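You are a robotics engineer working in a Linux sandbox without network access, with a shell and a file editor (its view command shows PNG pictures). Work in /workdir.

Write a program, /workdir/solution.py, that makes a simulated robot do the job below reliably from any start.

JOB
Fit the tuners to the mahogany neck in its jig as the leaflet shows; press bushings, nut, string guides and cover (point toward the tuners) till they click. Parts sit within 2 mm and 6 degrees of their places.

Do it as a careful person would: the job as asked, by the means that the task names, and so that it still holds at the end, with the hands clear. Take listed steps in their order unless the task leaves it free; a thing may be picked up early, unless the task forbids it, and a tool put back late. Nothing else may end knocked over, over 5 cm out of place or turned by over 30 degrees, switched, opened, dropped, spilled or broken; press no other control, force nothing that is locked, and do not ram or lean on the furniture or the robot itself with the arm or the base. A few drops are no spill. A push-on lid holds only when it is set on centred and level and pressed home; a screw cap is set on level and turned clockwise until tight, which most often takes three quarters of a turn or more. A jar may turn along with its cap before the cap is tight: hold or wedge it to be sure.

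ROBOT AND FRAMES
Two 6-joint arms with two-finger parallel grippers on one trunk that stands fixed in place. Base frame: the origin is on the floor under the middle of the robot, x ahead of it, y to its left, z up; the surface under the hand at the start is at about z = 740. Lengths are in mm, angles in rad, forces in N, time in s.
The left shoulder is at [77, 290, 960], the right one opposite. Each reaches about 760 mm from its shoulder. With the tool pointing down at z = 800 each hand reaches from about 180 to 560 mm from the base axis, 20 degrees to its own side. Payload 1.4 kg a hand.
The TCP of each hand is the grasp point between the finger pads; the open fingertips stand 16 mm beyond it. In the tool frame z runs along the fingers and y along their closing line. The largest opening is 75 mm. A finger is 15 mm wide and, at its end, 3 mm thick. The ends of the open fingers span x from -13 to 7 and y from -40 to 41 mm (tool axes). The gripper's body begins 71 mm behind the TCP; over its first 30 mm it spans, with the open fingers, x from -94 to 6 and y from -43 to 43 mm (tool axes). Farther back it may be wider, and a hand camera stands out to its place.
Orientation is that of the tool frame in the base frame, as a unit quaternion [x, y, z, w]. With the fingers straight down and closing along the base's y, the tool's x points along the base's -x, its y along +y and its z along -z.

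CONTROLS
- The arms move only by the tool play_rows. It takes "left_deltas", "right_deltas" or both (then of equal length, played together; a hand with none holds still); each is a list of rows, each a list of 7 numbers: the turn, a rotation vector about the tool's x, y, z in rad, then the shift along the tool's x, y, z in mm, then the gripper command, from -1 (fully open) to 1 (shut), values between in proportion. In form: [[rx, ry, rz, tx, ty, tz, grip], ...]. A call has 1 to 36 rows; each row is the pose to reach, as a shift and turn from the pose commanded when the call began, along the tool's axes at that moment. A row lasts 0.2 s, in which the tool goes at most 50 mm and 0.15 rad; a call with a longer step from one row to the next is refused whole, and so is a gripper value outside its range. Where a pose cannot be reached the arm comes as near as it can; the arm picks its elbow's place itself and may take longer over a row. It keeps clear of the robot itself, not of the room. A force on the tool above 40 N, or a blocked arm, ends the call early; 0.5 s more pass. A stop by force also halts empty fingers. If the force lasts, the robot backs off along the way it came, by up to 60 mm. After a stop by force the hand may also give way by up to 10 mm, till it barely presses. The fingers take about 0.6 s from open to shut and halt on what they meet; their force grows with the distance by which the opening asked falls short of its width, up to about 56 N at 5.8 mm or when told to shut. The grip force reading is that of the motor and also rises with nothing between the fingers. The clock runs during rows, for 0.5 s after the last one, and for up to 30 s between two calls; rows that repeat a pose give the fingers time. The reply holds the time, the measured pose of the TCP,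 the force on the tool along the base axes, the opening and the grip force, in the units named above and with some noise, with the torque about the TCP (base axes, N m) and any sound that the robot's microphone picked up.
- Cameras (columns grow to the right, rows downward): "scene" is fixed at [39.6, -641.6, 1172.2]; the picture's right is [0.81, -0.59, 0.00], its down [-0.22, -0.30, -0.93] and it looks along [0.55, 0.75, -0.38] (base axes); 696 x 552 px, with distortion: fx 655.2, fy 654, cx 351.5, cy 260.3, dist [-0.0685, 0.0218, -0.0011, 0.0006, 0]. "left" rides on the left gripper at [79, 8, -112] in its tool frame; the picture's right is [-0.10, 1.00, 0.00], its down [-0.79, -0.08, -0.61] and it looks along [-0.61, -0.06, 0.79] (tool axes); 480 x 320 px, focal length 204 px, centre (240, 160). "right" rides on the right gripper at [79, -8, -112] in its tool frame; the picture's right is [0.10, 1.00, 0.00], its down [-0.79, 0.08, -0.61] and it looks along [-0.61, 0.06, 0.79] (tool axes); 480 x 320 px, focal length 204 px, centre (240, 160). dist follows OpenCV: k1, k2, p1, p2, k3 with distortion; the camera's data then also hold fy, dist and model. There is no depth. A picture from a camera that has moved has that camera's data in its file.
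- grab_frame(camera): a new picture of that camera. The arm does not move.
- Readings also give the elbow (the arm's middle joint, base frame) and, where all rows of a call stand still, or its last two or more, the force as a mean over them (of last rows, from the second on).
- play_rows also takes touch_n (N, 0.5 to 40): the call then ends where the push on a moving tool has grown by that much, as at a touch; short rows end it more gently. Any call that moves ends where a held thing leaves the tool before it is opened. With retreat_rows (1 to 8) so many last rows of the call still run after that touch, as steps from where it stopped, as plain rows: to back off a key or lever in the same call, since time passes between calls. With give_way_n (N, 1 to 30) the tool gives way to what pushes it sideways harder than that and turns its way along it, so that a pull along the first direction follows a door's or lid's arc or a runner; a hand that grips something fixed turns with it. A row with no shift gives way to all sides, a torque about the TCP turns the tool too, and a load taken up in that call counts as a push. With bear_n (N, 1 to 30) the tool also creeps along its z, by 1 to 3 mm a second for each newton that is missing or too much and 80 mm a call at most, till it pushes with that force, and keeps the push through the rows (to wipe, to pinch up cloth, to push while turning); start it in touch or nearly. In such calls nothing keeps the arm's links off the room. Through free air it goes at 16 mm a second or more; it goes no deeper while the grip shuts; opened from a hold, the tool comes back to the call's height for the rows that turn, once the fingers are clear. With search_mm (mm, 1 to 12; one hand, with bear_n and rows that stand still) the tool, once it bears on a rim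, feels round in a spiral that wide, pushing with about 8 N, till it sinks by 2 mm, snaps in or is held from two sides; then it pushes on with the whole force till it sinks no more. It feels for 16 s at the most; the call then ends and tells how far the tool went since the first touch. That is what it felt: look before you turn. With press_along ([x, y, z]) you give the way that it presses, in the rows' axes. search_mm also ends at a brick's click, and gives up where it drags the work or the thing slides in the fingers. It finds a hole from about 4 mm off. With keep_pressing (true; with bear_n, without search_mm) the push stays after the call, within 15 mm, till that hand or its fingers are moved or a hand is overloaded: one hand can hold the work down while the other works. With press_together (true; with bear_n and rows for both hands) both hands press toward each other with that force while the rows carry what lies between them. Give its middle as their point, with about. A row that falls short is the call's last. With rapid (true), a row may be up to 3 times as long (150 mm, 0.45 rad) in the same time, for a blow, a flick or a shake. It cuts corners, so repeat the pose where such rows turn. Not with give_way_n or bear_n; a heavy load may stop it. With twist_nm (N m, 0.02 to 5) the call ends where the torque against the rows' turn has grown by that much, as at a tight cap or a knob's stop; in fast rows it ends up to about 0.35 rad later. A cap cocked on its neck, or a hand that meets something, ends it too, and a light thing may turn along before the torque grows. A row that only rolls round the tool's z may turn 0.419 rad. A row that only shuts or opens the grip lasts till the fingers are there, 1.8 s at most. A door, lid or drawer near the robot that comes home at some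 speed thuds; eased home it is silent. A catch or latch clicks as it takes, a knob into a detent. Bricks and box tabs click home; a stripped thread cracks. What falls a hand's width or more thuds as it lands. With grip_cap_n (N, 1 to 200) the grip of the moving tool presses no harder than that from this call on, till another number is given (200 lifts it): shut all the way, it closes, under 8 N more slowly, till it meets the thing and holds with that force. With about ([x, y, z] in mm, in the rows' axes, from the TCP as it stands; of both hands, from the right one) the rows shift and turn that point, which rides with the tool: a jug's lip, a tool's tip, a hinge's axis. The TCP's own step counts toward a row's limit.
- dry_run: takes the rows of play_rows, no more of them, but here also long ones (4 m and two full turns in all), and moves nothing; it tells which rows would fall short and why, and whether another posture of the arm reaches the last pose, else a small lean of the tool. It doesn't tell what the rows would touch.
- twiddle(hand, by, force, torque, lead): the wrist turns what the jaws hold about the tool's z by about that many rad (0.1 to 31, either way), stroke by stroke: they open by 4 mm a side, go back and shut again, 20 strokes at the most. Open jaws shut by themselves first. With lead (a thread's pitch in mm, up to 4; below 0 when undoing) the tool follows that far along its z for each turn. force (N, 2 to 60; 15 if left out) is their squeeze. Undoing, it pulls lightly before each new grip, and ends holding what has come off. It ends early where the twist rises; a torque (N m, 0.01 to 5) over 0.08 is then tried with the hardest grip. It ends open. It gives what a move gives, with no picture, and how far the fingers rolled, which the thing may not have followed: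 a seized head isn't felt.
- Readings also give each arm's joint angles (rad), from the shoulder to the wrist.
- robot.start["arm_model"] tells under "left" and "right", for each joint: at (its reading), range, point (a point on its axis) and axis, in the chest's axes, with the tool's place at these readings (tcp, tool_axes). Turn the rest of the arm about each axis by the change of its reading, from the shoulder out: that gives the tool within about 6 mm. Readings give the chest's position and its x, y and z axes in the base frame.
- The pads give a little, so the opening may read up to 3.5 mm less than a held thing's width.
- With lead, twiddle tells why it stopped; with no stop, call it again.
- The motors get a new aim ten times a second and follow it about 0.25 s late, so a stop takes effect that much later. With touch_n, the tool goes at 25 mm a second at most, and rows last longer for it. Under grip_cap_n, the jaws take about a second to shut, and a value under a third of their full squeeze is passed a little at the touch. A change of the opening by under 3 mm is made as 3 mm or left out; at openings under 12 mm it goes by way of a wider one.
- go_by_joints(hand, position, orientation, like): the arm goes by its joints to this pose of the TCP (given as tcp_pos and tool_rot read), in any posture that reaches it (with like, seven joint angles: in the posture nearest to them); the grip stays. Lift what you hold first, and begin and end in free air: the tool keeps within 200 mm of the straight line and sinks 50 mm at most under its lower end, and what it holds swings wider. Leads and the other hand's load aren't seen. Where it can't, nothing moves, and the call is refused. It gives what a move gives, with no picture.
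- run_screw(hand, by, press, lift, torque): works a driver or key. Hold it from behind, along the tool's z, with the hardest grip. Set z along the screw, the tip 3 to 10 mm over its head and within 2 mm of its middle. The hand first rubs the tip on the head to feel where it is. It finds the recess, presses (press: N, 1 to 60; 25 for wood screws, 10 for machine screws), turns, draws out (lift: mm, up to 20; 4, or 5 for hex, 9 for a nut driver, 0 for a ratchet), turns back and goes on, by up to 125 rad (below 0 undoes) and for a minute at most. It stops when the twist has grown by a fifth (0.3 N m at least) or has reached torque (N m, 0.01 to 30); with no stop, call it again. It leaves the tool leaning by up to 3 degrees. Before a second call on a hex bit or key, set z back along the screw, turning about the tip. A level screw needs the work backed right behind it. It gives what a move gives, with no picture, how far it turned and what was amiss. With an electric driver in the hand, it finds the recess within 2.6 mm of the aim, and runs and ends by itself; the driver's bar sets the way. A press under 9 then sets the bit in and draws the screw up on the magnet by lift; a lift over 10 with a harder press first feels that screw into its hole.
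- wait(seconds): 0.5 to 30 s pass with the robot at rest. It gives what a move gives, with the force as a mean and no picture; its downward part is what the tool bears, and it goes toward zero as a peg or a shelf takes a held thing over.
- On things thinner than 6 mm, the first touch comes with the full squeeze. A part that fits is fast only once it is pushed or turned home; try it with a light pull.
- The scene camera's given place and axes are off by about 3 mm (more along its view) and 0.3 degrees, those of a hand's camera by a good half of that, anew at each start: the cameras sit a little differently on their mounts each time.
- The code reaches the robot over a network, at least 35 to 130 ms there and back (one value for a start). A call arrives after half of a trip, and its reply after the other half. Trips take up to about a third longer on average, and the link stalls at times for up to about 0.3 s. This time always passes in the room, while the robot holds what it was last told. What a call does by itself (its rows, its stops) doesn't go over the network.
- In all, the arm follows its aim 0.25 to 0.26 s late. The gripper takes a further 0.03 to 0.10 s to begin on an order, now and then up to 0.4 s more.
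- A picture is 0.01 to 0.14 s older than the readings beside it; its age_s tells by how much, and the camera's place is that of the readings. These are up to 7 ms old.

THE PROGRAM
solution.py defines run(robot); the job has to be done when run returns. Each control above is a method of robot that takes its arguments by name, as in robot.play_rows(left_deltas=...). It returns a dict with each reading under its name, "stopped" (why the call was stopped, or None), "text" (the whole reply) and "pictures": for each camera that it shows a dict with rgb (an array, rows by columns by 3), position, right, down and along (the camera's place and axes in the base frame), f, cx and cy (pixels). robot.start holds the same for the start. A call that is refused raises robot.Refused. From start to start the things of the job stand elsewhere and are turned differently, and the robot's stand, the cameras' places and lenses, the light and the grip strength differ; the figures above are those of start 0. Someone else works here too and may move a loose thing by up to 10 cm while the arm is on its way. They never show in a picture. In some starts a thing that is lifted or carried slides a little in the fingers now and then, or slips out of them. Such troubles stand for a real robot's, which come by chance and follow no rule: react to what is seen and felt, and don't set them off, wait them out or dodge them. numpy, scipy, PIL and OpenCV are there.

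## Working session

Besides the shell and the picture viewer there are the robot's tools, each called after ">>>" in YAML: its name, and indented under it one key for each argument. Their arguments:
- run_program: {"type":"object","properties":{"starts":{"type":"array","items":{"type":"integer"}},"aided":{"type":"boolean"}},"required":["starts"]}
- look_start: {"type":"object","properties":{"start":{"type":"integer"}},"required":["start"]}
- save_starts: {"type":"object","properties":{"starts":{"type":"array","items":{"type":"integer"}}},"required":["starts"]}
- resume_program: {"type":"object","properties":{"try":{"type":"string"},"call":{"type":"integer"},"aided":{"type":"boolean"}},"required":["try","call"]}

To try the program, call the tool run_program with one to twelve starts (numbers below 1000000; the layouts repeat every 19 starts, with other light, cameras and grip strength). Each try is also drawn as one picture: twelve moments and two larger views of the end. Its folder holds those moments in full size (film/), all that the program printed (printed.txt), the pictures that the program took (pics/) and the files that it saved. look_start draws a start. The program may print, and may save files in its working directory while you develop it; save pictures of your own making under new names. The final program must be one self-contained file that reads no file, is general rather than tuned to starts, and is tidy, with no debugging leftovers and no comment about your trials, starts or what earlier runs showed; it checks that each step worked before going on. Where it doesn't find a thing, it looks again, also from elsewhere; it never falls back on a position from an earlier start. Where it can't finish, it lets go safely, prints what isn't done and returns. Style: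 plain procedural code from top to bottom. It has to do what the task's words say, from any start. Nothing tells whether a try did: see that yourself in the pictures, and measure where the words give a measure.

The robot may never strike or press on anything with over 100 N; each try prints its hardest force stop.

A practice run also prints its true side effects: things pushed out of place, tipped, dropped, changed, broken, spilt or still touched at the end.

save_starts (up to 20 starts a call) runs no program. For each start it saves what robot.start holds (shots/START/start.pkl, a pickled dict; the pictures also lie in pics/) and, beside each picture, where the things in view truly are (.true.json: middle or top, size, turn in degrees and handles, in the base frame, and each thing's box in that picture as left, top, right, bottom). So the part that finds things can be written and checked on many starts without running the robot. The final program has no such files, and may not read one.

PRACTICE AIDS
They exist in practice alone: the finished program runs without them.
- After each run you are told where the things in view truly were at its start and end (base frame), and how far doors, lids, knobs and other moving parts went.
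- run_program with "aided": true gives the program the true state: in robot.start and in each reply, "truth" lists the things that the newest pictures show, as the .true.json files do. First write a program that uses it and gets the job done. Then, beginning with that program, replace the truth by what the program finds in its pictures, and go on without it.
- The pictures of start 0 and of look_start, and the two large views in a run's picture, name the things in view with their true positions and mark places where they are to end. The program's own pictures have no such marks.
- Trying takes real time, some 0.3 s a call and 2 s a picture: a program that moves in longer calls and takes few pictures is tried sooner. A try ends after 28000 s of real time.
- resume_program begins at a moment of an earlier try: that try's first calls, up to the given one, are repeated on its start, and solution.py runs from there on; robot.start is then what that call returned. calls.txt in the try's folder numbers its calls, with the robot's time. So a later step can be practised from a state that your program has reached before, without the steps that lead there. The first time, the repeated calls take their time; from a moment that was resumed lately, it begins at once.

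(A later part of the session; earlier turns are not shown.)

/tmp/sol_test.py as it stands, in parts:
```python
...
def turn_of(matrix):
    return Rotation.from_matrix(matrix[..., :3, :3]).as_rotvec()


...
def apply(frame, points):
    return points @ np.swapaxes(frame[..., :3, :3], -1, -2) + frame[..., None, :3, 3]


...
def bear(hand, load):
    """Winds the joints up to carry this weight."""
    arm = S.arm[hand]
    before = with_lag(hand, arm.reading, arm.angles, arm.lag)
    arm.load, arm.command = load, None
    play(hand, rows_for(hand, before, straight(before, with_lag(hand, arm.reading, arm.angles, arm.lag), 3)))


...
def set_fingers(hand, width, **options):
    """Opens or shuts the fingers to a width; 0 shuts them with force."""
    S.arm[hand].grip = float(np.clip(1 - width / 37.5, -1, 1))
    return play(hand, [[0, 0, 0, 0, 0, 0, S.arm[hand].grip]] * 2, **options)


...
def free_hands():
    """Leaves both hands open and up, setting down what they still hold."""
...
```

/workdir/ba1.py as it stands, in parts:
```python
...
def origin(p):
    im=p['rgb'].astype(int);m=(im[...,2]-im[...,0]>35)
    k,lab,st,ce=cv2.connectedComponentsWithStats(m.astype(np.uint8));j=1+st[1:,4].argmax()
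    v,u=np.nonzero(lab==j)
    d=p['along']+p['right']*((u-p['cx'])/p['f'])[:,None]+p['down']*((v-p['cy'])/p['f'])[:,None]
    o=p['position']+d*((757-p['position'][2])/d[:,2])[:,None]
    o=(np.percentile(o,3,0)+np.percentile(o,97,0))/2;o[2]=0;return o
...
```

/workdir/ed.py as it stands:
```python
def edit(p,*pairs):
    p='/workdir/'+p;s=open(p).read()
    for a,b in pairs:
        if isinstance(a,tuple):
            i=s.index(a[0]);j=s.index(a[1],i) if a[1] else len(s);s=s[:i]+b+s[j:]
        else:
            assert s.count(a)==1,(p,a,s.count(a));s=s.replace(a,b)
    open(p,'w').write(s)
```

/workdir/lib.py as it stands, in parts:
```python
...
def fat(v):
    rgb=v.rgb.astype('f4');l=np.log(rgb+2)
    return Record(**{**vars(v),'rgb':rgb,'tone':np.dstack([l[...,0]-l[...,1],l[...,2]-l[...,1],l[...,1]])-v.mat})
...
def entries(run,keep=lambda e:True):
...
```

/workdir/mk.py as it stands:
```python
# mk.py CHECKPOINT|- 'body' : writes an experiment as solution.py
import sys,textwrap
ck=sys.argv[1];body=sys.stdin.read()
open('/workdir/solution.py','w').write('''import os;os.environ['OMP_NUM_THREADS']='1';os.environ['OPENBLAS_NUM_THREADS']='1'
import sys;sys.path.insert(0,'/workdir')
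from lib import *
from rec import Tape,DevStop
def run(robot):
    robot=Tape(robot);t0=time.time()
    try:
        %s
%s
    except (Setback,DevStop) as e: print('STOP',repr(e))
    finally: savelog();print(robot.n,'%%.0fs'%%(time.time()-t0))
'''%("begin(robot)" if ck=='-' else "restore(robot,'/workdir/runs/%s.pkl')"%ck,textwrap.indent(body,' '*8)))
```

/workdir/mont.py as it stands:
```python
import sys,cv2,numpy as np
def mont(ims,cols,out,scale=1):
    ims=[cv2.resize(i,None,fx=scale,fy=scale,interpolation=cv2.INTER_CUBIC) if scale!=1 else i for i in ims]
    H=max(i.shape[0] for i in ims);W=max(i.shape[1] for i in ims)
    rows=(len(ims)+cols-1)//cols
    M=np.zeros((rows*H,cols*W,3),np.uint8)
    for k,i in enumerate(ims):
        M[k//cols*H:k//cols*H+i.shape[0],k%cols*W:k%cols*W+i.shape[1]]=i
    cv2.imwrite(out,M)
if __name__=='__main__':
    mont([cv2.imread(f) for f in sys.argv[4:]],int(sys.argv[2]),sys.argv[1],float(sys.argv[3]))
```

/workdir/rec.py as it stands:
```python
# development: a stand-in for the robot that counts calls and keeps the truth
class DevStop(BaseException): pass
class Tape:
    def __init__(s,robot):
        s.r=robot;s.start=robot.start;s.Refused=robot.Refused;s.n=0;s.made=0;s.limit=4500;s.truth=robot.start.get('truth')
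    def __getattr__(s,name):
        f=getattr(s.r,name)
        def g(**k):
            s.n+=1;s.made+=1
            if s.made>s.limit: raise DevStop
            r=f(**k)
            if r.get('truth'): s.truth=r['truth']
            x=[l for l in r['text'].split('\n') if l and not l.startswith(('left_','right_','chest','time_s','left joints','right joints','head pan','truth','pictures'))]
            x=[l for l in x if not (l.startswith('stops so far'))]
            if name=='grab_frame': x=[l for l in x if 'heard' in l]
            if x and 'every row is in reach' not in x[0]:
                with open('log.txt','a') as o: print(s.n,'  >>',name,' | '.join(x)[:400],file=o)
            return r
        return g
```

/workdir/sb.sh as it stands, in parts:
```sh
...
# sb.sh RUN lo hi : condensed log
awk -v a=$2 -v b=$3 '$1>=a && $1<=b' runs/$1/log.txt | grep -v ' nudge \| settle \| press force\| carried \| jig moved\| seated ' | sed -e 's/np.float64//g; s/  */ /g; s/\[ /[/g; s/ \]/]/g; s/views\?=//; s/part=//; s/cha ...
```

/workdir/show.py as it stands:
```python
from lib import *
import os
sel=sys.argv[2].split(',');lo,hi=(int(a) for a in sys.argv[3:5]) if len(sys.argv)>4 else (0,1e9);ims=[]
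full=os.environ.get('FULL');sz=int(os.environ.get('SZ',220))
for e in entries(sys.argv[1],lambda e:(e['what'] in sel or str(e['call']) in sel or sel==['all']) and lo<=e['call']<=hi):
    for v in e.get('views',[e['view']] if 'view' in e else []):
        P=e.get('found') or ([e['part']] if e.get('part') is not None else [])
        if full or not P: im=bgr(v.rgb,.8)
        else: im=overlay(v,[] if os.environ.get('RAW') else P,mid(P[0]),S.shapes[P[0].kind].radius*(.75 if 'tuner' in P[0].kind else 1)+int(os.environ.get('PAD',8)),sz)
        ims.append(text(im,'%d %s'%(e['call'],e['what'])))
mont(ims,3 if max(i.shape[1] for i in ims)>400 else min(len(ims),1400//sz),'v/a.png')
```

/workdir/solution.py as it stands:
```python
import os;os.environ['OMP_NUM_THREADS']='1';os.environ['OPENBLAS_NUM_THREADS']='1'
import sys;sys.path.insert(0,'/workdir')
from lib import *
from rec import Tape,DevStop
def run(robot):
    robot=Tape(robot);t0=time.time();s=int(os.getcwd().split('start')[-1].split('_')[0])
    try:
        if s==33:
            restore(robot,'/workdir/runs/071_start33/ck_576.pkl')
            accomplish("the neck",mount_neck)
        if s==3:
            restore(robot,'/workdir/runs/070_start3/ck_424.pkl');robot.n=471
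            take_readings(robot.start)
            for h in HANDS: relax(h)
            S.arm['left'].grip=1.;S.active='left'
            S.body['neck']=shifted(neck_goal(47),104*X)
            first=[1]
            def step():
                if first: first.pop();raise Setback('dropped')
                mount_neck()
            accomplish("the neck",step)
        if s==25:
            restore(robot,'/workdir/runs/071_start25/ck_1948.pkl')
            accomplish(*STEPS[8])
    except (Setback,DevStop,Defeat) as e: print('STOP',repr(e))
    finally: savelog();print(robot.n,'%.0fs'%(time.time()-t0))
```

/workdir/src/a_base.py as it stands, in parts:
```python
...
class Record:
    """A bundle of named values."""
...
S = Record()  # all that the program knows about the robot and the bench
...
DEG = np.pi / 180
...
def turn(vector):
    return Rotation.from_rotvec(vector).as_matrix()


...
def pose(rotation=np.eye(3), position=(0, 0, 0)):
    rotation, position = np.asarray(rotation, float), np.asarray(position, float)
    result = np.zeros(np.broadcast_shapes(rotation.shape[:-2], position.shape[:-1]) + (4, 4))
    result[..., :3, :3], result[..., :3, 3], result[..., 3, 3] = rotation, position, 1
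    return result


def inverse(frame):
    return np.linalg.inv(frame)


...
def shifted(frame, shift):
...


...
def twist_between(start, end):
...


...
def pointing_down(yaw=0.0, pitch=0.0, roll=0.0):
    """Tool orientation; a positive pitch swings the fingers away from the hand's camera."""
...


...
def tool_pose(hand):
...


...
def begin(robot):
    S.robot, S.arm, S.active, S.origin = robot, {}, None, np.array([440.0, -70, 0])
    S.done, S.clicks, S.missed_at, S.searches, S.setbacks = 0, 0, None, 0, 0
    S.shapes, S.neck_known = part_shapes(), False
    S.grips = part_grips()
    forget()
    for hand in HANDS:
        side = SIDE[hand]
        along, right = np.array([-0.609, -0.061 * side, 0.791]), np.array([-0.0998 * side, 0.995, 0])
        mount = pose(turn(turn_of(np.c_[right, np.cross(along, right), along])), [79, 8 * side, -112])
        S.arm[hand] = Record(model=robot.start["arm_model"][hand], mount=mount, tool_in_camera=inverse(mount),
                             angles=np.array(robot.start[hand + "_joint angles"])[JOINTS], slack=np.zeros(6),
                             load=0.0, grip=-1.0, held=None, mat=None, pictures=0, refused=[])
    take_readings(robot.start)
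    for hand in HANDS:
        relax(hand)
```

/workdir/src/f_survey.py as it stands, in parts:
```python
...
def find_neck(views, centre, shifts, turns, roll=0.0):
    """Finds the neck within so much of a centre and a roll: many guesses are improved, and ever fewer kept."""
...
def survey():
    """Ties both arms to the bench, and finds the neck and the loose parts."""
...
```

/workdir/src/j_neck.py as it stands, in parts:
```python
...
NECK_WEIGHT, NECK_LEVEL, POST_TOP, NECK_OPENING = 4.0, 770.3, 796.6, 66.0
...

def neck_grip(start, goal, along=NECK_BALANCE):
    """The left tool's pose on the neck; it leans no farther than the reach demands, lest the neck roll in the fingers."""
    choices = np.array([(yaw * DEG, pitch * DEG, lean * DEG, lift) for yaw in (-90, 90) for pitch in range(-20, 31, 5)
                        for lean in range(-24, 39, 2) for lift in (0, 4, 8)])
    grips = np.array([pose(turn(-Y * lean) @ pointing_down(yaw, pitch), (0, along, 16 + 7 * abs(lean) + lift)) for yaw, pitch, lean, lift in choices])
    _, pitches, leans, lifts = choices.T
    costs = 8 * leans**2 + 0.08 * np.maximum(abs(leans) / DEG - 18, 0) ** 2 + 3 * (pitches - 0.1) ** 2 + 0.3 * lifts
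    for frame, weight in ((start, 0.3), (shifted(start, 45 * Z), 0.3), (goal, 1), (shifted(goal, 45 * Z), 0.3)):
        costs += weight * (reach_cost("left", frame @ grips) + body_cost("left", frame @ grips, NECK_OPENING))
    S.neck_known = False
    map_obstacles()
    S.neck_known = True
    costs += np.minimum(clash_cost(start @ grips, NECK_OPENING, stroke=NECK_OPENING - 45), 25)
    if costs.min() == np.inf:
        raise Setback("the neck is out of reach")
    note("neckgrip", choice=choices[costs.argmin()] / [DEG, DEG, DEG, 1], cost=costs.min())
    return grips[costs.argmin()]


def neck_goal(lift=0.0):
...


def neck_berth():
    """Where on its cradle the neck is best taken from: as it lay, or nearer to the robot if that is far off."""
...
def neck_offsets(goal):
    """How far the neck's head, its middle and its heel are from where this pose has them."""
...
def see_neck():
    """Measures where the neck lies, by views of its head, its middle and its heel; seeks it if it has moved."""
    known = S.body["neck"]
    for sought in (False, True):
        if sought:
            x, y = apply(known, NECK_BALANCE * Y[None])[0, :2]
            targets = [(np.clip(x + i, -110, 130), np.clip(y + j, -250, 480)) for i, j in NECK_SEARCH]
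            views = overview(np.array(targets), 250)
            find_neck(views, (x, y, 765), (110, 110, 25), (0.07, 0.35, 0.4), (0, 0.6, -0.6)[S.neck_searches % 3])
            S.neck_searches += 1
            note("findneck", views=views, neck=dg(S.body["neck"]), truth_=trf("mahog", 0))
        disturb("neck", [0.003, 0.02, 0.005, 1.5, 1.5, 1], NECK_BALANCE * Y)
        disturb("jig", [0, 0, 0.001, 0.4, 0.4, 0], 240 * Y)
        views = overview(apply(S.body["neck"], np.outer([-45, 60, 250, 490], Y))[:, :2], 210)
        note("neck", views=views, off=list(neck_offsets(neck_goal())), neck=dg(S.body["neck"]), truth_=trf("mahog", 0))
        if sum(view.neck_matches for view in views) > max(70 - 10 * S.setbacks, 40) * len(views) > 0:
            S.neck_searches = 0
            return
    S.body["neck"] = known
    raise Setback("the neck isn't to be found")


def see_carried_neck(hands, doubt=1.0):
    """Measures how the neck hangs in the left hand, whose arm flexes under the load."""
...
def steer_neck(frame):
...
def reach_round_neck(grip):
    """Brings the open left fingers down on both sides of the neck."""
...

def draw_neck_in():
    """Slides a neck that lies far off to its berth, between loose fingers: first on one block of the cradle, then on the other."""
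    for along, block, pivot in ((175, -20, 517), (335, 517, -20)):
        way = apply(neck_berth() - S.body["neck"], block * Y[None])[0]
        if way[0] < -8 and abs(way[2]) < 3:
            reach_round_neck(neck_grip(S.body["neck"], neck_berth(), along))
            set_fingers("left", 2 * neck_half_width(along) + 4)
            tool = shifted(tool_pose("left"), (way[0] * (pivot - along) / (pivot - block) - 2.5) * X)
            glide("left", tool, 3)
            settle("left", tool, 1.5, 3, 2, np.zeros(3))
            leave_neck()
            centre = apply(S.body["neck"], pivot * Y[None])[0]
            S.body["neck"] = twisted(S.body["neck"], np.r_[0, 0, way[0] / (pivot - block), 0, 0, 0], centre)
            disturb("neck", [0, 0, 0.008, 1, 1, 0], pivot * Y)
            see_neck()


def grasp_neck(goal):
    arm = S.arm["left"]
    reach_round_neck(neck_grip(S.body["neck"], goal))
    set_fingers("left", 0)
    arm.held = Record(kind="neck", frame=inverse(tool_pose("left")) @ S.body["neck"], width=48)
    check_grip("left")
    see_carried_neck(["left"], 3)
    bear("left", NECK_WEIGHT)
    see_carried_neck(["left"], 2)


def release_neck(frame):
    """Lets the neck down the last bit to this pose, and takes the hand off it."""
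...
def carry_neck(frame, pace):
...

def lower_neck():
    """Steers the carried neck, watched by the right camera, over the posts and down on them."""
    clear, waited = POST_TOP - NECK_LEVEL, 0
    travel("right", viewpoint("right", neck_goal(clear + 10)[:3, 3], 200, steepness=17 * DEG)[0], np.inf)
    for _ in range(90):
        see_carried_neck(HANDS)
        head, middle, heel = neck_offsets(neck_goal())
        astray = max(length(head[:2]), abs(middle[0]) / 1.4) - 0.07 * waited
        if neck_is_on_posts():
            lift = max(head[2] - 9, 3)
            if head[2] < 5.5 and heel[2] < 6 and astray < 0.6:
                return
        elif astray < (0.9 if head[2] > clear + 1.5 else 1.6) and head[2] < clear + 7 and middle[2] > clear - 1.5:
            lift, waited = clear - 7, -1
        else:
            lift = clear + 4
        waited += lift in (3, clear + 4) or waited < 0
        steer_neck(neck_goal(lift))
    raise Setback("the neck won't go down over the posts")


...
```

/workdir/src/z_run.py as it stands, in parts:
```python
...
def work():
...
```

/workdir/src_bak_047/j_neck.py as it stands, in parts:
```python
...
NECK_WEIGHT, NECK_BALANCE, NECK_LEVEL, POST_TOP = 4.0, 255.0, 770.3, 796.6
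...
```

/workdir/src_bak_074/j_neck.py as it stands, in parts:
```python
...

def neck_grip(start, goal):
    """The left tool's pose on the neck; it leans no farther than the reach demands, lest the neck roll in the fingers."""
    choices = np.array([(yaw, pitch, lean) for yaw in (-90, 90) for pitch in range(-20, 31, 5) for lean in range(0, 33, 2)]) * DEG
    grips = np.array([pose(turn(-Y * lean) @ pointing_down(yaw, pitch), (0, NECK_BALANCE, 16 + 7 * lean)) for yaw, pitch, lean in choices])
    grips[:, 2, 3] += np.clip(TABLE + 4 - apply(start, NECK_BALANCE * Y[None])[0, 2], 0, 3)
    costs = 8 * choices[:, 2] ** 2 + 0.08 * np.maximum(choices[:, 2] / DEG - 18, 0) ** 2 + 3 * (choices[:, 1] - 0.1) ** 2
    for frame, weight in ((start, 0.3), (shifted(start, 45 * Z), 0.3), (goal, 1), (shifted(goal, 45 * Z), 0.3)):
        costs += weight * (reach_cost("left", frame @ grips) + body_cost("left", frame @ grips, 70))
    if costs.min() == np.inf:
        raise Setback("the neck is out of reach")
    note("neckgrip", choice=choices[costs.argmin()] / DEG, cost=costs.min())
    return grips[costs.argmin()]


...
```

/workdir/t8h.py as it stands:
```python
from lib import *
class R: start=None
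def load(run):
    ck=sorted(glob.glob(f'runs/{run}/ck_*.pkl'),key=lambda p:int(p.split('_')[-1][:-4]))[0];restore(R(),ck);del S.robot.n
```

```bash
cd /workdir && python - <<'E'
from ed import edit
import re
edit('src/a_base.py',('''    S.done, S.clicks, S.missed_at, S.searches, S.setbacks = 0, 0, None, 0, 0
''','''    S.done, S.clicks, S.missed_at, S.searches, S.neck_searches, S.setbacks = 0, 0, None, 0, 0, 0
'''))
s=open('src/j_neck.py').read()
a=s.index('def draw_neck_in');b=s.index('def grasp_neck')
s=s[:a]+s[b:]
s=s.replace('''def lower_neck():''','''def draw_neck_in():
    """Slides a neck that lies far off along its cradle to its berth, where the fingers can take it more upright."""
    middle = neck_offsets(neck_berth())[1]
    if middle[0] > 15 and abs(middle[2]) < 3:
        grasp_neck(neck_berth())
        carry_neck(neck_berth(), 2)
        release_neck(S.body["neck"])
        see_neck()


def lower_neck():''')
open('src/j_neck.py','w').write(s)
edit('src/j_neck.py',
('''(110, 110, 25), (0.07, 0.35, 0.4), (0, 0.6, -0.6)[S.neck_searches % 3])''','''(110, 110, 25), (0.07, 0.3 if roll else 0.05, 0.4), roll)'''),
('''            find_neck(views, (x, y, 765)''','''            roll = (0, 0.3, -0.3, 0, 0.7, -0.7)[S.neck_searches % 6]
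            find_neck(views, (x, y, 765)'''),
('''        if sum(view.neck_matches for view in views) > max(70 - 10 * S.setbacks, 40) * len(views) > 0:
''','''        matches = [view.neck_matches for view in views] or [0]
        if np.mean(matches) > max(70 - 10 * S.setbacks, 40) and min(matches) > max(20 - 2 * S.setbacks, 8):
'''))
E
grep -n "def restore" -A16 lib.py
python mk.py - <<'E'
import lib
survey()
see_neck()
far=S.cradle[0,3]+S.origin[0]>675
def lifted(grip,tag):
    arm=S.arm['left'];home=shifted(S.cradle,-X*25*far)
    try:
        reach_round_neck(grip);set_fingers('left',0)
        arm.held=Record(kind='neck',frame=inverse(tool_pose('left'))@S.body['neck'],width=48)
        see_carried_neck(['left'],3);bear('left',NECK_WEIGHT);see_carried_neck(['left'],2)
        f0=arm.held.frame;w0=arm.width
        carry_neck(shifted(S.body['neck'],36*Z),6)
        f1=arm.held.frame
        print(tag,'ok',w0,arm.width,(twist_between(f0,f1)*[57,57,57,1,1,1]).round(1))
        for lift in (10,3): steer_neck(shifted(home,lift*Z));see_carried_neck(['left'])
        release_neck(home)
    except Setback as e:
        print(tag,e,robot.n);free_hands()
    see_neck()
if far:
    for k in range(2):
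        try: draw_neck_in()
        except Setback as e: print(e);free_hands();see_neck()
        print('drawn',neck_offsets(neck_berth()).round(1).tolist())
    lifted(neck_grip(S.body['neck'],neck_goal()),'after')
else:
    for lean,dh in ((26,0),(26,-5),(30,0),(30,-5),(34,0),(34,-5),(38,-5),(38,0)):
        lifted(pose(turn(-Y*lean*DEG)@pointing_down(-90*DEG,10*DEG),(0,NECK_BALANCE,16+7*lean*DEG+dh)),(lean,dh))
E
```

```text
94:def restore(robot,path):
95-    S.missed_at=None;S.searches=0;S.clicks=0;S.neck_known=True;S.setbacks=0;S.done=1
96-    vars(S).update(pickle.load(open(path,'rb')));S.robot=robot;robot.n=int(path.split('_')[-1][:-4]);S.shapes=part_shapes();S.grips=part_grips();S.reply=robot.start
97-    if len(S.state)==86:
98-        S.state=np.r_[S.state,np.zeros(6)];P=np.eye(92)*1e-10;P[:86,:86]=S.spread;S.spread=P;S.body['jig']=np.eye(4);S.marks[S.marks[:,16]<0,16]=3
99-    for a in S.arm.values(): a.load=getattr(a,'load',0.);a.windup=getattr(a,'windup',np.zeros(6));a.refused=getattr(a,'refused',[]);a.command=getattr(a,'command',None)
100-    for p in S.parts: p.failed=getattr(p,'failed',[]);p.tries=getattr(p,'tries',0);p.lodged=getattr(p,'lodged',False);p.inspected=getattr(p,'inspected',False);p.edges=getattr(p,'edges',1.)
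101-    S.parts=[p for k,p in enumerate(S.parts) if not any(q.kind==p.kind and length(q.frame[:3,3]-p.frame[:3,3])<3 for q in S.parts[k+1:])]
102-    centre_origin();map_obstacles()
103-def savelog(): pickle.dump(dict(log=[],origin=S.origin,cradle=getattr(S,'cradle',None)),open('notes.pkl','wb'))
104-class Refused(Exception): pass
105-def entries(run,keep=lambda e:True):
106-    import os
107-    d='/workdir/runs/'+run if os.path.isdir('/workdir/runs/'+run) else glob.glob(f'/workdir/runs/{run}*')[0]
108-    f=open(d+'/notes.pkls','rb');S.shapes=getattr(S,'shapes',None) or part_shapes()
109-    while True:
110-        try: e=pickle.load(f)
```

>>> run_program:
  starts: [14,33,52,0,16,13]
  aided: true

```text
start 14: the program ran to its end; ended at 296 s after 211 calls; force stops 0; side effects: none; picture: runs/079_start14/film.png
truly, at the start (base frame, mm): mahogany neck middle [685.0, 228.0, 777.0], turned -88.0 degrees; bass side tuner middle [421.0, -139.0, 767.0], turned 98.0 degrees; bass side tuner middle [548.0, -166.0, 767.0], turned -95.0 degrees; bass side tuner middle [603.0, -153.0, 767.0], turned -8.0 degrees; treble side tuner middle [410.0, -220.0, 769.0], turned -72.0 degrees; treble side tuner middle [501.0, -232.0, 767.0], turned -65.0 degrees; treble side tuner middle [591.0, -287.0, 769.0], turned -12.0 degrees; tuner bushing middle [376.0, 195.0, 744.0], turned -12.0 degrees; tuner bushing middle [447.0, 52.0, 744.0], turned 114.0 degrees; tuner bushing middle [390.0, 118.0, 753.0], turned -1.0 degrees; tuner bushing middle [412.0, 31.0, 753.0], turned -90.0 degrees; tuner bushing middle [399.0, -53.0, 753.0], turned -85.0 degrees; tuner bushing middle [446.0, -26.0, 744.0], turned 76.0 degrees; bone nut middle [384.0, 378.0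, 750.0], turned -180.0 degrees; truss rod cover middle [430.0, 368.0, 754.0], turned -81.0 degrees; string guide middle [423.0, 132.0, 753.0], turned 151.0 degrees
truly, at the end (base frame, mm): mahogany neck middle [665.0, 228.0, 777.0], turned -89.0 degrees; bass side tuner middle [421.0, -139.0, 767.0], turned 98.0 degrees; bass side tuner middle [548.0, -166.0, 767.0], turned -95.0 degrees; bass side tuner middle [603.0, -153.0, 767.0], turned -8.0 degrees; treble side tuner middle [410.0, -220.0, 769.0], turned -72.0 degrees; treble side tuner middle [501.0, -232.0, 767.0], turned -65.0 degrees; treble side tuner middle [591.0, -287.0, 769.0], turned -12.0 degrees; tuner bushing middle [447.0, 52.0, 744.0], turned 114.0 degrees; tuner bushing middle [390.0, 118.0, 753.0], turned -1.0 degrees; tuner bushing middle [412.0, 31.0, 753.0], turned -90.0 degrees; tuner bushing middle [399.0, -53.0, 753.0], turned -85.0 degrees; tuner bushing middle [446.0, -26.0, 744.0], turned 76.0 degrees; string guide middle [423.0, 132.0, 753.0], turned 151.0 degrees; string guide middle [395.0, 163.0, 753.0], turned 153.0 degrees; tuner board middle [545.0, -202.0, 744.0], turned -95.0 degrees; neck jig middle [542.0, 222.0, 755.0], turned -90.0 degrees
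drawn [[4.3, -0.2, 0.6], [3.5, -0.3, 0.7], [2.5, -0.3, 0.7]]
drawn [[4.3, -0.2, 0.6], [3.5, -0.3, 0.7], [2.5, -0.3, 0.7]]
after ok 46.3 46.3 [ 0.2 -0.  -0.  -0.  -0.3 -0.3]
211 249s

start 33: the program ran to its end; ended at 290 s after 216 calls; force stops 0; side effects: none; picture: runs/079_start33/film.png
truly, at the start (base frame, mm): mahogany neck middle [685.0, 227.0, 777.0], turned -88.0 degrees; bass side tuner middle [421.0, -139.0, 767.0], turned 98.0 degrees; bass side tuner middle [548.0, -166.0, 767.0], turned -95.0 degrees; bass side tuner middle [603.0, -153.0, 767.0], turned -8.0 degrees; treble side tuner middle [410.0, -220.0, 769.0], turned -72.0 degrees; treble side tuner middle [501.0, -233.0, 767.0], turned -65.0 degrees; treble side tuner middle [591.0, -287.0, 769.0], turned -12.0 degrees; tuner bushing middle [376.0, 195.0, 744.0], turned -12.0 degrees; tuner bushing middle [447.0, 52.0, 744.0], turned 114.0 degrees; tuner bushing middle [390.0, 118.0, 753.0], turned -1.0 degrees; tuner bushing middle [412.0, 31.0, 753.0], turned -90.0 degrees; tuner bushing middle [399.0, -53.0, 753.0], turned -85.0 degrees; tuner bushing middle [446.0, -26.0, 744.0], turned 76.0 degrees; bone nut middle [384.0, 378.0, 750.0], turned -180.0 degrees; truss rod cover middle [430.0, 368.0, 754.0], turned -81.0 degrees; string guide middle [423.0, 131.0, 753.0], turned 151.0 degrees
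truly, at the end (base frame, mm): mahogany neck middle [660.0, 226.0, 777.0], turned -88.0 degrees; bass side tuner middle [421.0, -139.0, 767.0], turned 98.0 degrees; bass side tuner middle [548.0, -166.0, 767.0], turned -95.0 degrees; bass side tuner middle [603.0, -153.0, 767.0], turned -8.0 degrees; treble side tuner middle [410.0, -220.0, 769.0], turned -72.0 degrees; treble side tuner middle [501.0, -233.0, 767.0], turned -65.0 degrees; treble side tuner middle [591.0, -287.0, 769.0], turned -12.0 degrees; tuner bushing middle [376.0, 195.0, 744.0], turned -12.0 degrees; tuner bushing middle [447.0, 52.0, 744.0], turned 114.0 degrees; tuner bushing middle [390.0, 118.0, 753.0], turned -1.0 degrees; tuner bushing middle [412.0, 31.0, 753.0], turned -90.0 degrees; tuner bushing middle [399.0, -53.0, 753.0], turned -85.0 degrees; tuner bushing middle [446.0, -26.0, 744.0], turned 76.0 degrees; string guide middle [423.0, 131.0, 753.0], turned 151.0 degrees; string guide middle [396.0, 162.0, 753.0], turned 153.0 degrees; tuner board middle [545.0, -203.0, 744.0], turned -95.0 degrees
drawn [[0.6, -0.1, 0.3], [0.5, -0.1, 0.1], [0.3, -0.1, -0.2]]
drawn [[0.6, -0.1, 0.3], [0.5, -0.1, 0.1], [0.3, -0.1, -0.2]]
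after ok 46.5 46.5 [ 0.2 -0.   0.   0.   0.1  0.2]
216 241s

start 52: the program ran to its end; ended at 320 s after 220 calls; force stops 0; side effects: none; picture: runs/079_start52/film.png
truly, at the start (base frame, mm): mahogany neck middle [685.0, 227.0, 777.0], turned -88.0 degrees; bass side tuner middle [421.0, -139.0, 767.0], turned 98.0 degrees; bass side tuner middle [548.0, -166.0, 767.0], turned -95.0 degrees; bass side tuner middle [603.0, -153.0, 767.0], turned -8.0 degrees; treble side tuner middle [410.0, -220.0, 769.0], turned -72.0 degrees; treble side tuner middle [501.0, -233.0, 767.0], turned -65.0 degrees; treble side tuner middle [591.0, -287.0, 769.0], turned -12.0 degrees; tuner bushing middle [376.0, 195.0, 744.0], turned -12.0 degrees; tuner bushing middle [447.0, 52.0, 744.0], turned 114.0 degrees; tuner bushing middle [390.0, 118.0, 753.0], turned -1.0 degrees; tuner bushing middle [412.0, 31.0, 753.0], turned -90.0 degrees; tuner bushing middle [399.0, -53.0, 753.0], turned -85.0 degrees; tuner bushing middle [446.0, -26.0, 744.0], turned 76.0 degrees; bone nut middle [384.0, 378.0, 750.0], turned -180.0 degrees; truss rod cover middle [430.0, 368.0, 754.0], turned -81.0 degrees; string guide middle [423.0, 131.0, 753.0], turned 151.0 degrees
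truly, at the end (base frame, mm): mahogany neck middle [664.0, 225.0, 777.0], turned -89.0 degrees; bass side tuner middle [603.0, -153.0, 767.0], turned -8.0 degrees; treble side tuner middle [410.0, -220.0, 769.0], turned -72.0 degrees; treble side tuner middle [501.0, -233.0, 767.0], turned -65.0 degrees; treble side tuner middle [591.0, -287.0, 769.0], turned -12.0 degrees; tuner bushing middle [376.0, 195.0, 744.0], turned -12.0 degrees; tuner bushing middle [447.0, 52.0, 744.0], turned 114.0 degrees; tuner bushing middle [390.0, 118.0, 753.0], turned -1.0 degrees; tuner bushing middle [412.0, 31.0, 753.0], turned -90.0 degrees; tuner bushing middle [399.0, -53.0, 753.0], turned -85.0 degrees; tuner bushing middle [446.0, -26.0, 744.0], turned 76.0 degrees; bone nut middle [384.0, 378.0, 750.0], turned -180.0 degrees; truss rod cover middle [430.0, 368.0, 754.0], turned -81.0 degrees; string guide middle [423.0, 131.0, 753.0], turned 151.0 degrees; string guide middle [396.0, 162.0, 753.0], turned 153.0 degrees; tuner board middle [545.0, -203.0, 744.0], turned -95.0 degrees
drawn [[3.0, 1.1, 0.5], [4.5, 1.2, 1.0], [6.2, 1.2, 1.5]]
drawn [[3.0, 1.1, 0.5], [4.5, 1.2, 1.0], [6.2, 1.2, 1.5]]
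after ok 46.3 46.3 [ 0.3 -0.1 -0.1 -0.4 -0.  -0.4]
220 253s

start 0: the program ran to its end; ended at 635 s after 491 calls; force stops 0; side effects: none; picture: runs/079_start0/film.png
truly, at the start (base frame, mm): mahogany neck middle [605.0, 210.0, 777.0], turned -89.0 degrees; bass side tuner middle [390.0, -178.0, 767.0], turned -9.0 degrees; bass side tuner middle [501.0, -172.0, 767.0], turned 24.0 degrees; bass side tuner middle [565.0, -140.0, 767.0], turned -104.0 degrees; treble side tuner middle [362.0, -264.0, 767.0], turned -27.0 degrees; treble side tuner middle [474.0, -252.0, 767.0], turned -153.0 degrees; treble side tuner middle [578.0, -270.0, 767.0], turned 39.0 degrees; tuner bushing middle [352.0, 190.0, 753.0], turned 86.0 degrees; tuner bushing middle [398.0, 351.0, 744.0], turned 168.0 degrees; tuner bushing middle [396.0, -75.0, 744.0], turned -90.0 degrees; tuner bushing middle [382.0, 43.0, 753.0], turned 158.0 degrees; tuner bushing middle [392.0, 246.0, 746.0], turned 94.0 degrees; tuner bushing middle [375.0, -12.0, 753.0], turned -56.0 degrees; bone nut middle [395.0, 410.0, 742.0], turned 178.0 degrees; truss rod cover middle [332.0, 259.0, 751.0], turned 0.0 degrees; string guide middle [317.0, 328.0, 744.0], turned 25.0 degrees
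truly, at the end (base frame, mm): mahogany neck middle [652.0, 207.0, 776.0], turned -84.0 degrees; bass side tuner middle [390.0, -178.0, 767.0], turned -9.0 degrees; bass side tuner middle [501.0, -172.0, 767.0], turned 24.0 degrees; treble side tuner middle [362.0, -264.0, 767.0], turned -27.0 degrees; treble side tuner middle [474.0, -252.0, 767.0], turned -153.0 degrees; treble side tuner middle [578.0, -270.0, 767.0], turned 39.0 degrees; tuner bushing middle [352.0, 190.0, 753.0], turned 86.0 degrees; tuner bushing middle [398.0, 351.0, 744.0], turned 168.0 degrees; tuner bushing middle [396.0, -75.0, 744.0], turned -90.0 degrees; tuner bushing middle [382.0, 43.0, 753.0], turned 158.0 degrees; tuner bushing middle [392.0, 246.0, 746.0], turned 94.0 degrees; tuner bushing middle [375.0, -12.0, 753.0], turned -56.0 degrees; bone nut middle [395.0, 410.0, 742.0], turned 178.0 degrees; truss rod cover middle [332.0, 259.0, 751.0], turned 0.0 degrees; string guide middle [317.0, 328.0, 744.0], turned 25.0 degrees; string guide middle [409.0, 133.0, 744.0], turned 160.0 degrees
(26, 0) ok 45.7 45.7 [-0.2 -0.1  0.  -0.2  0.2 -0.3]
(26, -5) ok 45.5 45.5 [-0.2  0.1 -0.   0.1  0.2  0.2]
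(30, 0) ok 44.8 44.8 [ 0.2 -0.1 -0.1 -0.1  0.2 -0.2]
(30, -5) ok 44.6 44.6 [-0.1  0.  -0.   0.1 -0.1 -0. ]
(34, 0) the neck isn't in the fingers as it should be 292
(34, -5) ok 43.7 43.7 [ 0.   0.1  0.   0.1 -0.1  0.1]
(38, -5) the neck isn't in the fingers as it should be 416
STOP Setback("the neck isn't to be found")
491 375s

start 16: the program ran to its end; ended at 638 s after 473 calls; force stops 0; side effects: none; picture: runs/079_start16/film.png
truly, at the start (base frame, mm): mahogany neck middle [678.0, 182.0, 777.0], turned -93.0 degrees; bass side tuner middle [411.0, -188.0, 767.0], turned 64.0 degrees; bass side tuner middle [569.0, -349.0, 762.0], turned -172.0 degrees; bass side tuner middle [681.0, -189.0, 764.0], turned 85.0 degrees; treble side tuner middle [464.0, -252.0, 767.0], turned -172.0 degrees; treble side tuner middle [575.0, -276.0, 767.0], turned 33.0 degrees; treble side tuner middle [470.0, -322.0, 767.0], turned 147.0 degrees; tuner bushing middle [404.0, 154.0, 753.0], turned -156.0 degrees; tuner bushing middle [402.0, -94.0, 753.0], turned 113.0 degrees; tuner bushing middle [390.0, -132.0, 753.0], turned 45.0 degrees; tuner bushing middle [447.0, 127.0, 744.0], turned 81.0 degrees; tuner bushing middle [442.0, -25.0, 747.0], turned -113.0 degrees; tuner bushing middle [444.0, -74.0, 744.0], turned -151.0 degrees; bone nut middle [412.0, 340.0, 751.0], turned -64.0 degrees; truss rod cover middle [366.0, 291.0, 745.0], turned -89.0 degrees; string guide middle [452.0, 265.0, 744.0], turned 141.0 degrees
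truly, at the end (base frame, mm): mahogany neck middle [718.0, 180.0, 777.0], turned -87.0 degrees; bass side tuner middle [411.0, -188.0, 767.0], turned 64.0 degrees; bass side tuner middle [569.0, -349.0, 762.0], turned -172.0 degrees; bass side tuner middle [681.0, -189.0, 764.0], turned 85.0 degrees; treble side tuner middle [464.0, -252.0, 767.0], turned -172.0 degrees; treble side tuner middle [575.0, -276.0, 767.0], turned 33.0 degrees; treble side tuner middle [470.0, -322.0, 767.0], turned 147.0 degrees; tuner bushing middle [404.0, 154.0, 753.0], turned -156.0 degrees; tuner bushing middle [402.0, -94.0, 753.0], turned 113.0 degrees; tuner bushing middle [390.0, -132.0, 753.0], turned 45.0 degrees; tuner bushing middle [447.0, 127.0, 744.0], turned 81.0 degrees; tuner bushing middle [442.0, -25.0, 747.0], turned -113.0 degrees; tuner bushing middle [444.0, -74.0, 744.0], turned -151.0 degrees; bone nut middle [412.0, 340.0, 751.0], turned -64.0 degrees; truss rod cover middle [366.0, 291.0, 745.0], turned -89.0 degrees; string guide middle [452.0, 265.0, 744.0], turned 141.0 degrees
(26, 0) ok 45.4 45.4 [-0.  -0.1  0.  -0.1 -0.1 -0.3]
(26, -5) ok 45.1 45.1 [ 0.2 -0.   0.  -0.  -0.4 -0.2]
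(30, 0) ok 45.1 45.1 [ 0.3 -0.2  0.  -0.2 -0.6 -0.9]
(30, -5) ok 44.8 44.8 [ 0.  -0.1 -0.  -0.1  0.2 -0.4]
(34, 0) ok 44.2 44.2 [-0.1  0.1  0.   0.3  0.1  0.3]
(34, -5) ok 43.8 43.8 [ 0.  -0.1  0.  -0.1  0.1 -0.1]
(38, -5) the neck isn't in the fingers as it should be 396
STOP Setback("the neck isn't to be found")
473 365s

start 13: the program ran to its end; ended at 635 s after 494 calls; force stops 0; side effects: none; picture: runs/079_start13/film.png
truly, at the start (base frame, mm): mahogany neck middle [652.0, 197.0, 777.0], turned -90.0 degrees; bass side tuner middle [416.0, -144.0, 767.0], turned -177.0 degrees; bass side tuner middle [518.0, -119.0, 763.0], turned -105.0 degrees; bass side tuner middle [715.0, -213.0, 758.0], turned -129.0 degrees; treble side tuner middle [418.0, -244.0, 767.0], turned -4.0 degrees; treble side tuner middle [475.0, -265.0, 767.0], turned 119.0 degrees; treble side tuner middle [590.0, -299.0, 760.0], turned -122.0 degrees; tuner bushing middle [414.0, 40.0, 753.0], turned -144.0 degrees; tuner bushing middle [410.0, 159.0, 753.0], turned 79.0 degrees; tuner bushing middle [442.0, -56.0, 746.0], turned -7.0 degrees; tuner bushing middle [376.0, 234.0, 744.0], turned 63.0 degrees; tuner bushing middle [382.0, -34.0, 746.0], turned -33.0 degrees; tuner bushing middle [448.0, 162.0, 744.0], turned -123.0 degrees; bone nut middle [412.0, 405.0, 754.0], turned -90.0 degrees; truss rod cover middle [412.0, 339.0, 754.0], turned -90.0 degrees; string guide middle [466.0, 223.0, 744.0], turned 170.0 degrees
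truly, at the end (base frame, mm): mahogany neck middle [720.0, 190.0, 763.0], turned -86.0 degrees; bass side tuner middle [416.0, -144.0, 767.0], turned -177.0 degrees; bass side tuner middle [518.0, -119.0, 763.0], turned -105.0 degrees; bass side tuner middle [715.0, -213.0, 758.0], turned -129.0 degrees; treble side tuner middle [418.0, -244.0, 767.0], turned -4.0 degrees; treble side tuner middle [475.0, -265.0, 767.0], turned 119.0 degrees; treble side tuner middle [590.0, -299.0, 760.0], turned -122.0 degrees; tuner bushing middle [414.0, 40.0, 753.0], turned -144.0 degrees; tuner bushing middle [410.0, 159.0, 753.0], turned 79.0 degrees; tuner bushing middle [442.0, -56.0, 746.0], turned -7.0 degrees; tuner bushing middle [382.0, -34.0, 746.0], turned -31.0 degrees; tuner bushing middle [448.0, 162.0, 744.0], turned -123.0 degrees; string guide middle [466.0, 223.0, 744.0], turned 170.0 degrees; string guide middle [417.0, 97.0, 753.0], turned 66.0 degrees; neck jig middle [542.0, 222.0, 755.0], turned -90.0 degrees; neck cradle middle [649.0, 195.0, 752.0], turned -87.0 degrees
(26, 0) ok 45.8 45.8 [-0.1 -0.1  0.  -0.3  0.  -0.2]
(26, -5) ok 45.5 45.5 [ 0.   0.  -0.1  0.   0.3  0.1]
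(30, 0) ok 45.0 45.0 [-0.1  0.   0.   0.1 -0.   0.1]
(30, -5) ok 44.7 44.7 [-0.1  0.1  0.   0.2 -0.   0.3]
(34, 0) ok 44.2 44.2 [ 0.1 -0.1  0.1 -0.1 -0.4 -0.3]
(34, -5) ok 43.9 43.9 [0.  0.1 0.1 0.2 0.  0.3]
(38, -5) the neck isn't in the fingers as it should be 372
(38, 0) the neck isn't in the fingers as it should be 449
STOP Setback("the neck isn't to be found")
494 384s
```

```bash
cd /workdir && sed -i 's/S.missed_at=None;S.searches=0;/S.missed_at=None;S.searches=0;S.neck_searches=0;/' lib.py && for r in 0 16 13; do echo == $r; grep ' neck \|findneck\|lost' runs/079_start$r/log.txt | tail -n 7 | sed -e 's/np.float64//g; s/  */ /g; s/views=//; s/off=.*neck=/neck=/' | cut -c1-200; done
```

```text
== 0
341 findneck m168/24,m294/13,m233/25,m157/33,m103/55,m259/85,m162/68,m131/82 neck=[ -0. -2.9 2.6 161.6 -11.7 764.5] truth_=[([641.0, 208.0, 777.0], 0, [764.0, 791.0])]
361 neck m206/140,m186/167,m191/182,m123/93 neck=[ 0.1 -0.1 2.7 160.1 -11.6 764.2] truth_=[([641.0, 208.0, 777.0], 0, [764.0, 791.0])]
406 neck m255/149,m276/230,m207/164,m233/110 neck=[ 0.1 -0.1 0.6 115.7 -9.8 764.3] truth_=[([605.0, 210.0, 777.0], 0, [764.0, 791.0])]
416 lost width=42.50 at=[117.6 244.5 783. ]
439 neck m120/11,m55/12,m47/4,m123/0 neck=[ 0.3 -1.6 0.8 117. -11.2 766.4] truth_=[([652.0, 207.0, 776.0], 20, [740.0, 812.0])]
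466 findneck m145/0,m287/1,m230/9,m122/4,m63/15,m194/12,m104/8,m47/8 neck=[ 2.1 -2.9 -1.1 193.8 82.6 730.6] truth_=[([652.0, 207.0, 776.0], 20, [740.0, 812.0])]
491 neck m36/4,m5/5,m12/12,m3/3 neck=[ 2. -2.6 -1. 194.6 82.2 731. ] truth_=[([652.0, 207.0, 776.0], 20, [740.0, 812.0])]
== 16
298 neck m201/107,m175/144,m163/163,m175/71 neck=[ 0. 0.2 -2.6 125.2 14. 764. ] truth_=[([678.0, 183.0, 777.0], 0, [764.0, 791.0])]
341 neck m212/122,m164/131,m164/164,m168/68 neck=[ 0. 0.3 -2.4 128.7 13.3 764.1] truth_=[([681.0, 183.0, 777.0], 0, [764.0, 791.0])]
385 neck m204/115,m180/150,m155/155,m164/59 neck=[ 0. 0.4 -2.4 130.7 12.9 764.2] truth_=[([683.0, 182.0, 777.0], 0, [764.0, 791.0])]
396 lost width=42.60 at=[144.1 267.9 782.6]
421 neck m96/8,m51/17,m9/9,m94/3 neck=[ 1.1 -0.9 -2.5 130.8 11.1 762.1] truth_=[([723.0, 179.0, 776.0], 21, [740.0, 813.0])]
450 findneck m138/5,m227/6,m153/8,m115/10,m74/19,m153/16,m76/9,m52/10 neck=[ 3.5 -2.9 -2.9 152.9 118.3 759.2] truth_=[([723.0, 179.0, 776.0], 21, [740.0, 813.0])]
473 neck m103/12,m43/18,m21/21,m1/1 neck=[ 3.4 -3.8 -2.8 153.2 118.4 759.3] truth_=[([718.0, 180.0, 777.0], 0, [764.0, 791.0])]
== 13
395 neck m129/12,m71/8,m45/10,m167/14 neck=[ -0.3 0.8 -0.5 104.6 -24.9 764.8] truth_=[([686.0, 194.0, 777.0], 0, [764.0, 791.0])]
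423 findneck m160/14,m291/13,m212/17,m133/14,m82/20,m213/29,m110/14,m89/31 neck=[ 0.1 -2.9 5.1 167.4 -25.2 764.5] truth_=[([686.0, 194.0, 777.0], 0, [764.0, 791.0])]
439 neck m172/150,m223/182,m135/113 neck=[ 0. -0.1 5.2 165.5 -24.3 764.3] truth_=[([686.0, 194.0, 777.0], 0, [764.0, 791.0])]
449 lost width=24.70 at=[152.9 228.9 798.1]
468 neck m44/23,m60/18,m43/19 neck=[ 0.2 1.6 5.8 169.6 -23.2 762.9] truth_=[([720.0, 190.0, 763.0], 19, [735.0, 792.0])]
494 findneck m149/10,m260/21,m180/12,m61/5,m82/21,m167/17,m90/17,m77/14 neck=[ -0.4 -2.9 -9.2 186.7 46.1 740.7] truth_=[([720.0, 190.0, 763.0], 19, [735.0, 792.0])]
494 neck  neck=[ -0.4 -2.9 -9.2 186.7 46.1 740.7] truth_=[([720.0, 190.0, 763.0], 19, [735.0, 792.0])]
```

```bash
cd /workdir && sed -n '/^def load/,/^def /p' lib.py t8h.py | head -20; cat > t72.py <<'E'
from t8h import *
for run in ('079_start0','079_start16','079_start13'):
    load(run)
    e=list(entries(run,lambda e:e['what']=='findneck'))[-1]
    t=[t for t in e['truth'] if 'mahog' in t['name']][0];c=np.array(t['centre'])-S.origin
    views=[fat(v) for v in e['views']]
    if run=='079_start0': mont([v.rgb for v in views],'v/a.png',4) if 0 else None
    S.setbacks=0
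    for roll in (0,.3,-.3,.7,-.7):
        find_neck(views,(130,245,765),(110,110,25),(0.07,.3 if roll else .05,0.4),roll)
        f=S.body['neck'];print(run,e['call'],roll,'truth',c.round(),t['tilt'],'got',apply(f,np.array([[0,236.5,13]]))[0].round(),(turn_of(f)/DEG).round())
E
python t72.py; python show.py 079_start0 findneck 460 470
```

```text
def load(run):
    ck=sorted(glob.glob(f'runs/{run}/ck_*.pkl'),key=lambda p:int(p.split('_')[-1][:-4]))[0];restore(R(),ck);del S.robot.nTraceback (most recent call last):
  File "/workdir/t72.py", line 3, in <module>
    load(run)
    ~~~~^^^^^
  File "/workdir/t8h.py", line 4, in load
    ck=sorted(glob.glob(f'runs/{run}/ck_*.pkl'),key=lambda p:int(p.split('_')[-1][:-4]))[0];restore(R(),ck);del S.robot.n
       ~~~~~~~~~~~~~~~~~~~~~~~~~~~~~~~~~~~~~~~~~~~~~~~~~~~~~~~~~~~~~~~~~~~~~~~~~~~~~~~~~^^^
IndexError: list index out of range
```

View /workdir/v/a.png

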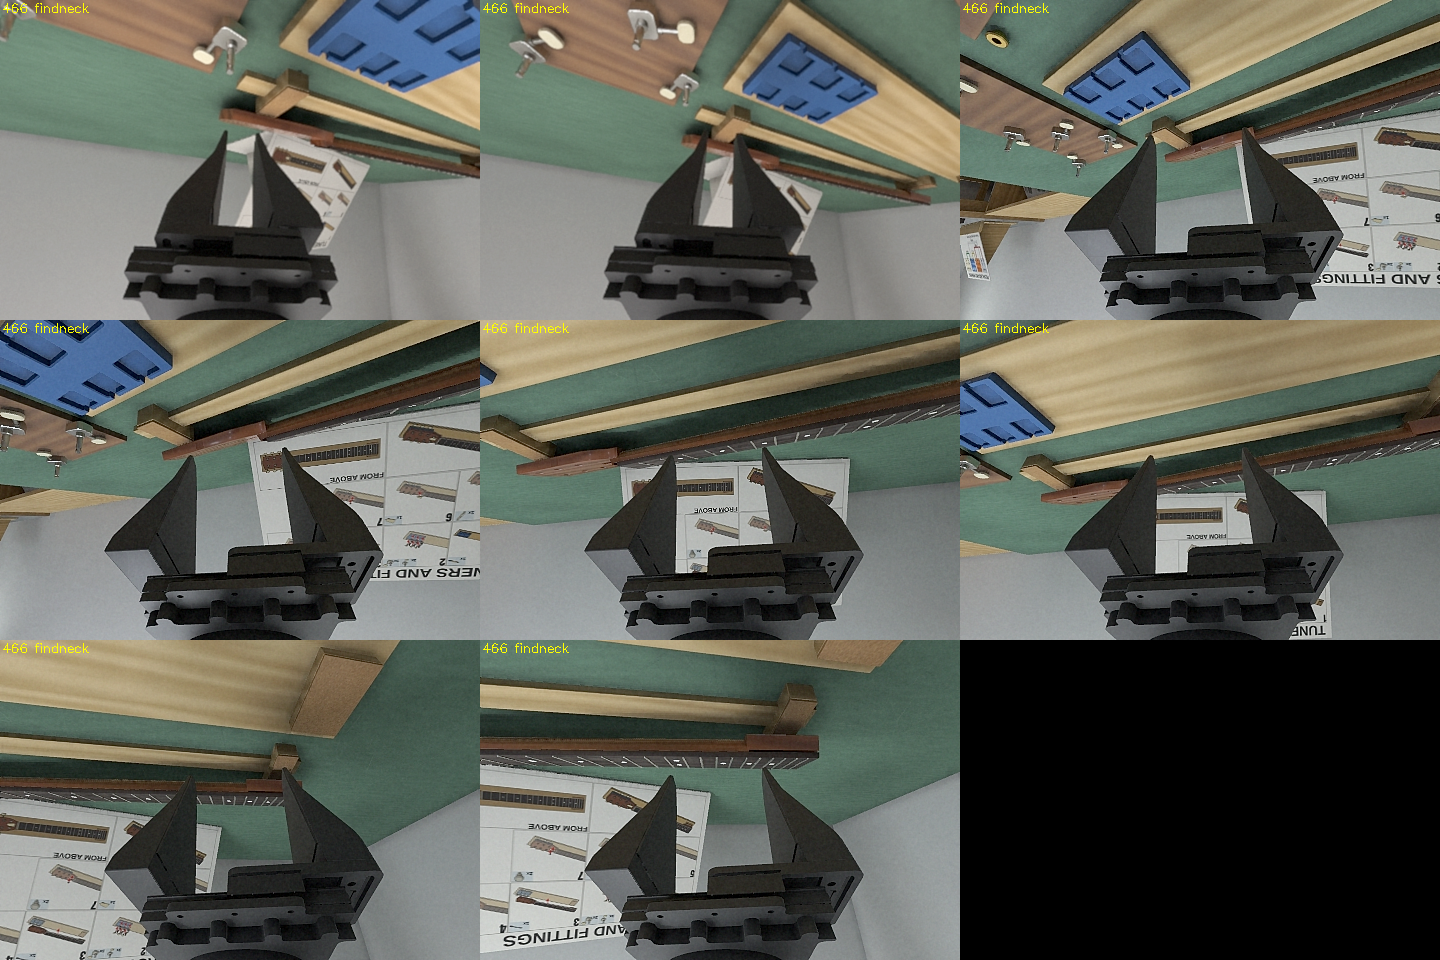

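```bash
cd /workdir && cat > t72.py <<'E'
from t8h import *
for run,base in (('079_start0','070_start0'),('079_start16','069_start16'),('079_start13','069_start13')):
    load(base)
    e=list(entries(run,lambda e:e['what']=='findneck'))[-1]
    t=[t for t in e['truth'] if 'mahog' in t['name']][0];c=np.array(t['centre'])-S.origin
    views=[fat(v) for v in e['views']]
    S.setbacks=0
    for roll in (.3,-.3,.7):
        find_neck(views,(130,245,765),(110,110,25),(0.07,.3 if roll else .05,0.4),roll)
        f=S.body['neck'];print(run,e['call'],roll,'truth',c.round(),t['tilt'],'got',apply(f,np.array([[0,236.5,13]]))[0].round(),(turn_of(f)/DEG).round())
E
python t72.py
python - <<'E'
from ed import edit
edit('src/j_neck.py',('for lean in range(-24, 39, 2) for lift','for lean in range(-24, 35, 2) for lift'),('16 + 7 * abs(lean) + lift','16 + 3 * abs(lean) + lift'),
('def neck_grip(start, goal, along=NECK_BALANCE):','def neck_grip(start, goal):'),('(0, along, 16','(0, NECK_BALANCE, 16'))
E
sed -n '/^def neck_berth/,/^def neck_off/p' src/j_neck.py
```

```text
079_start0 466 0.3 truth [156. 222. 776.] 20 got [197. 318. 752.] [ 2.  0. -1.]
079_start0 466 -0.3 truth [156. 222. 776.] 20 got [173. 335. 776.] [  4. -26.  -1.]
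079_start0 466 0.7 truth [156. 222. 776.] 20 got [ 90. 162. 751.] [ 3. 23.  4.]
079_start16 450 0.3 truth [194. 248. 776.] 21 got [170. 328. 753.] [-0.  0.  4.]
079_start16 450 -0.3 truth [194. 248. 776.] 21 got [176. 239. 790.] [  0. -34.   0.]
079_start16 450 0.7 truth [194. 248. 776.] 21 got [101. 166. 757.] [-2. 23. -8.]
079_start13 494 0.3 truth [185. 209. 763.] 19 got [ 81. 129. 756.] [-3.  0. -0.]
079_start13 494 -0.3 truth [185. 209. 763.] 19 got [210. 118. 771.] [  4. -34.   4.]
079_start13 494 0.7 truth [185. 209. 763.] 19 got [ 78. 182. 751.] [ 1. 23.  5.]
def neck_berth():
    """Where on its cradle the neck is best taken from: as it lay, or nearer to the robot if that is far off."""
    distance = length((S.cradle @ [0, NECK_BALANCE, 0, 1])[:2] + S.origin[:2] - [60, 300])
    return shifted(S.cradle, -X * np.clip(S.cradle[0, 3] - 105, 0, 25) * (distance > 603))


def neck_offsets(goal):
```

```bash
cd /workdir && cp -r src src_bak_080 && python build.py /tmp/built.py && python mk.py - <<'E'
work()
E
```

```text
unused top: set()
undefined: set()
2833 lines
```

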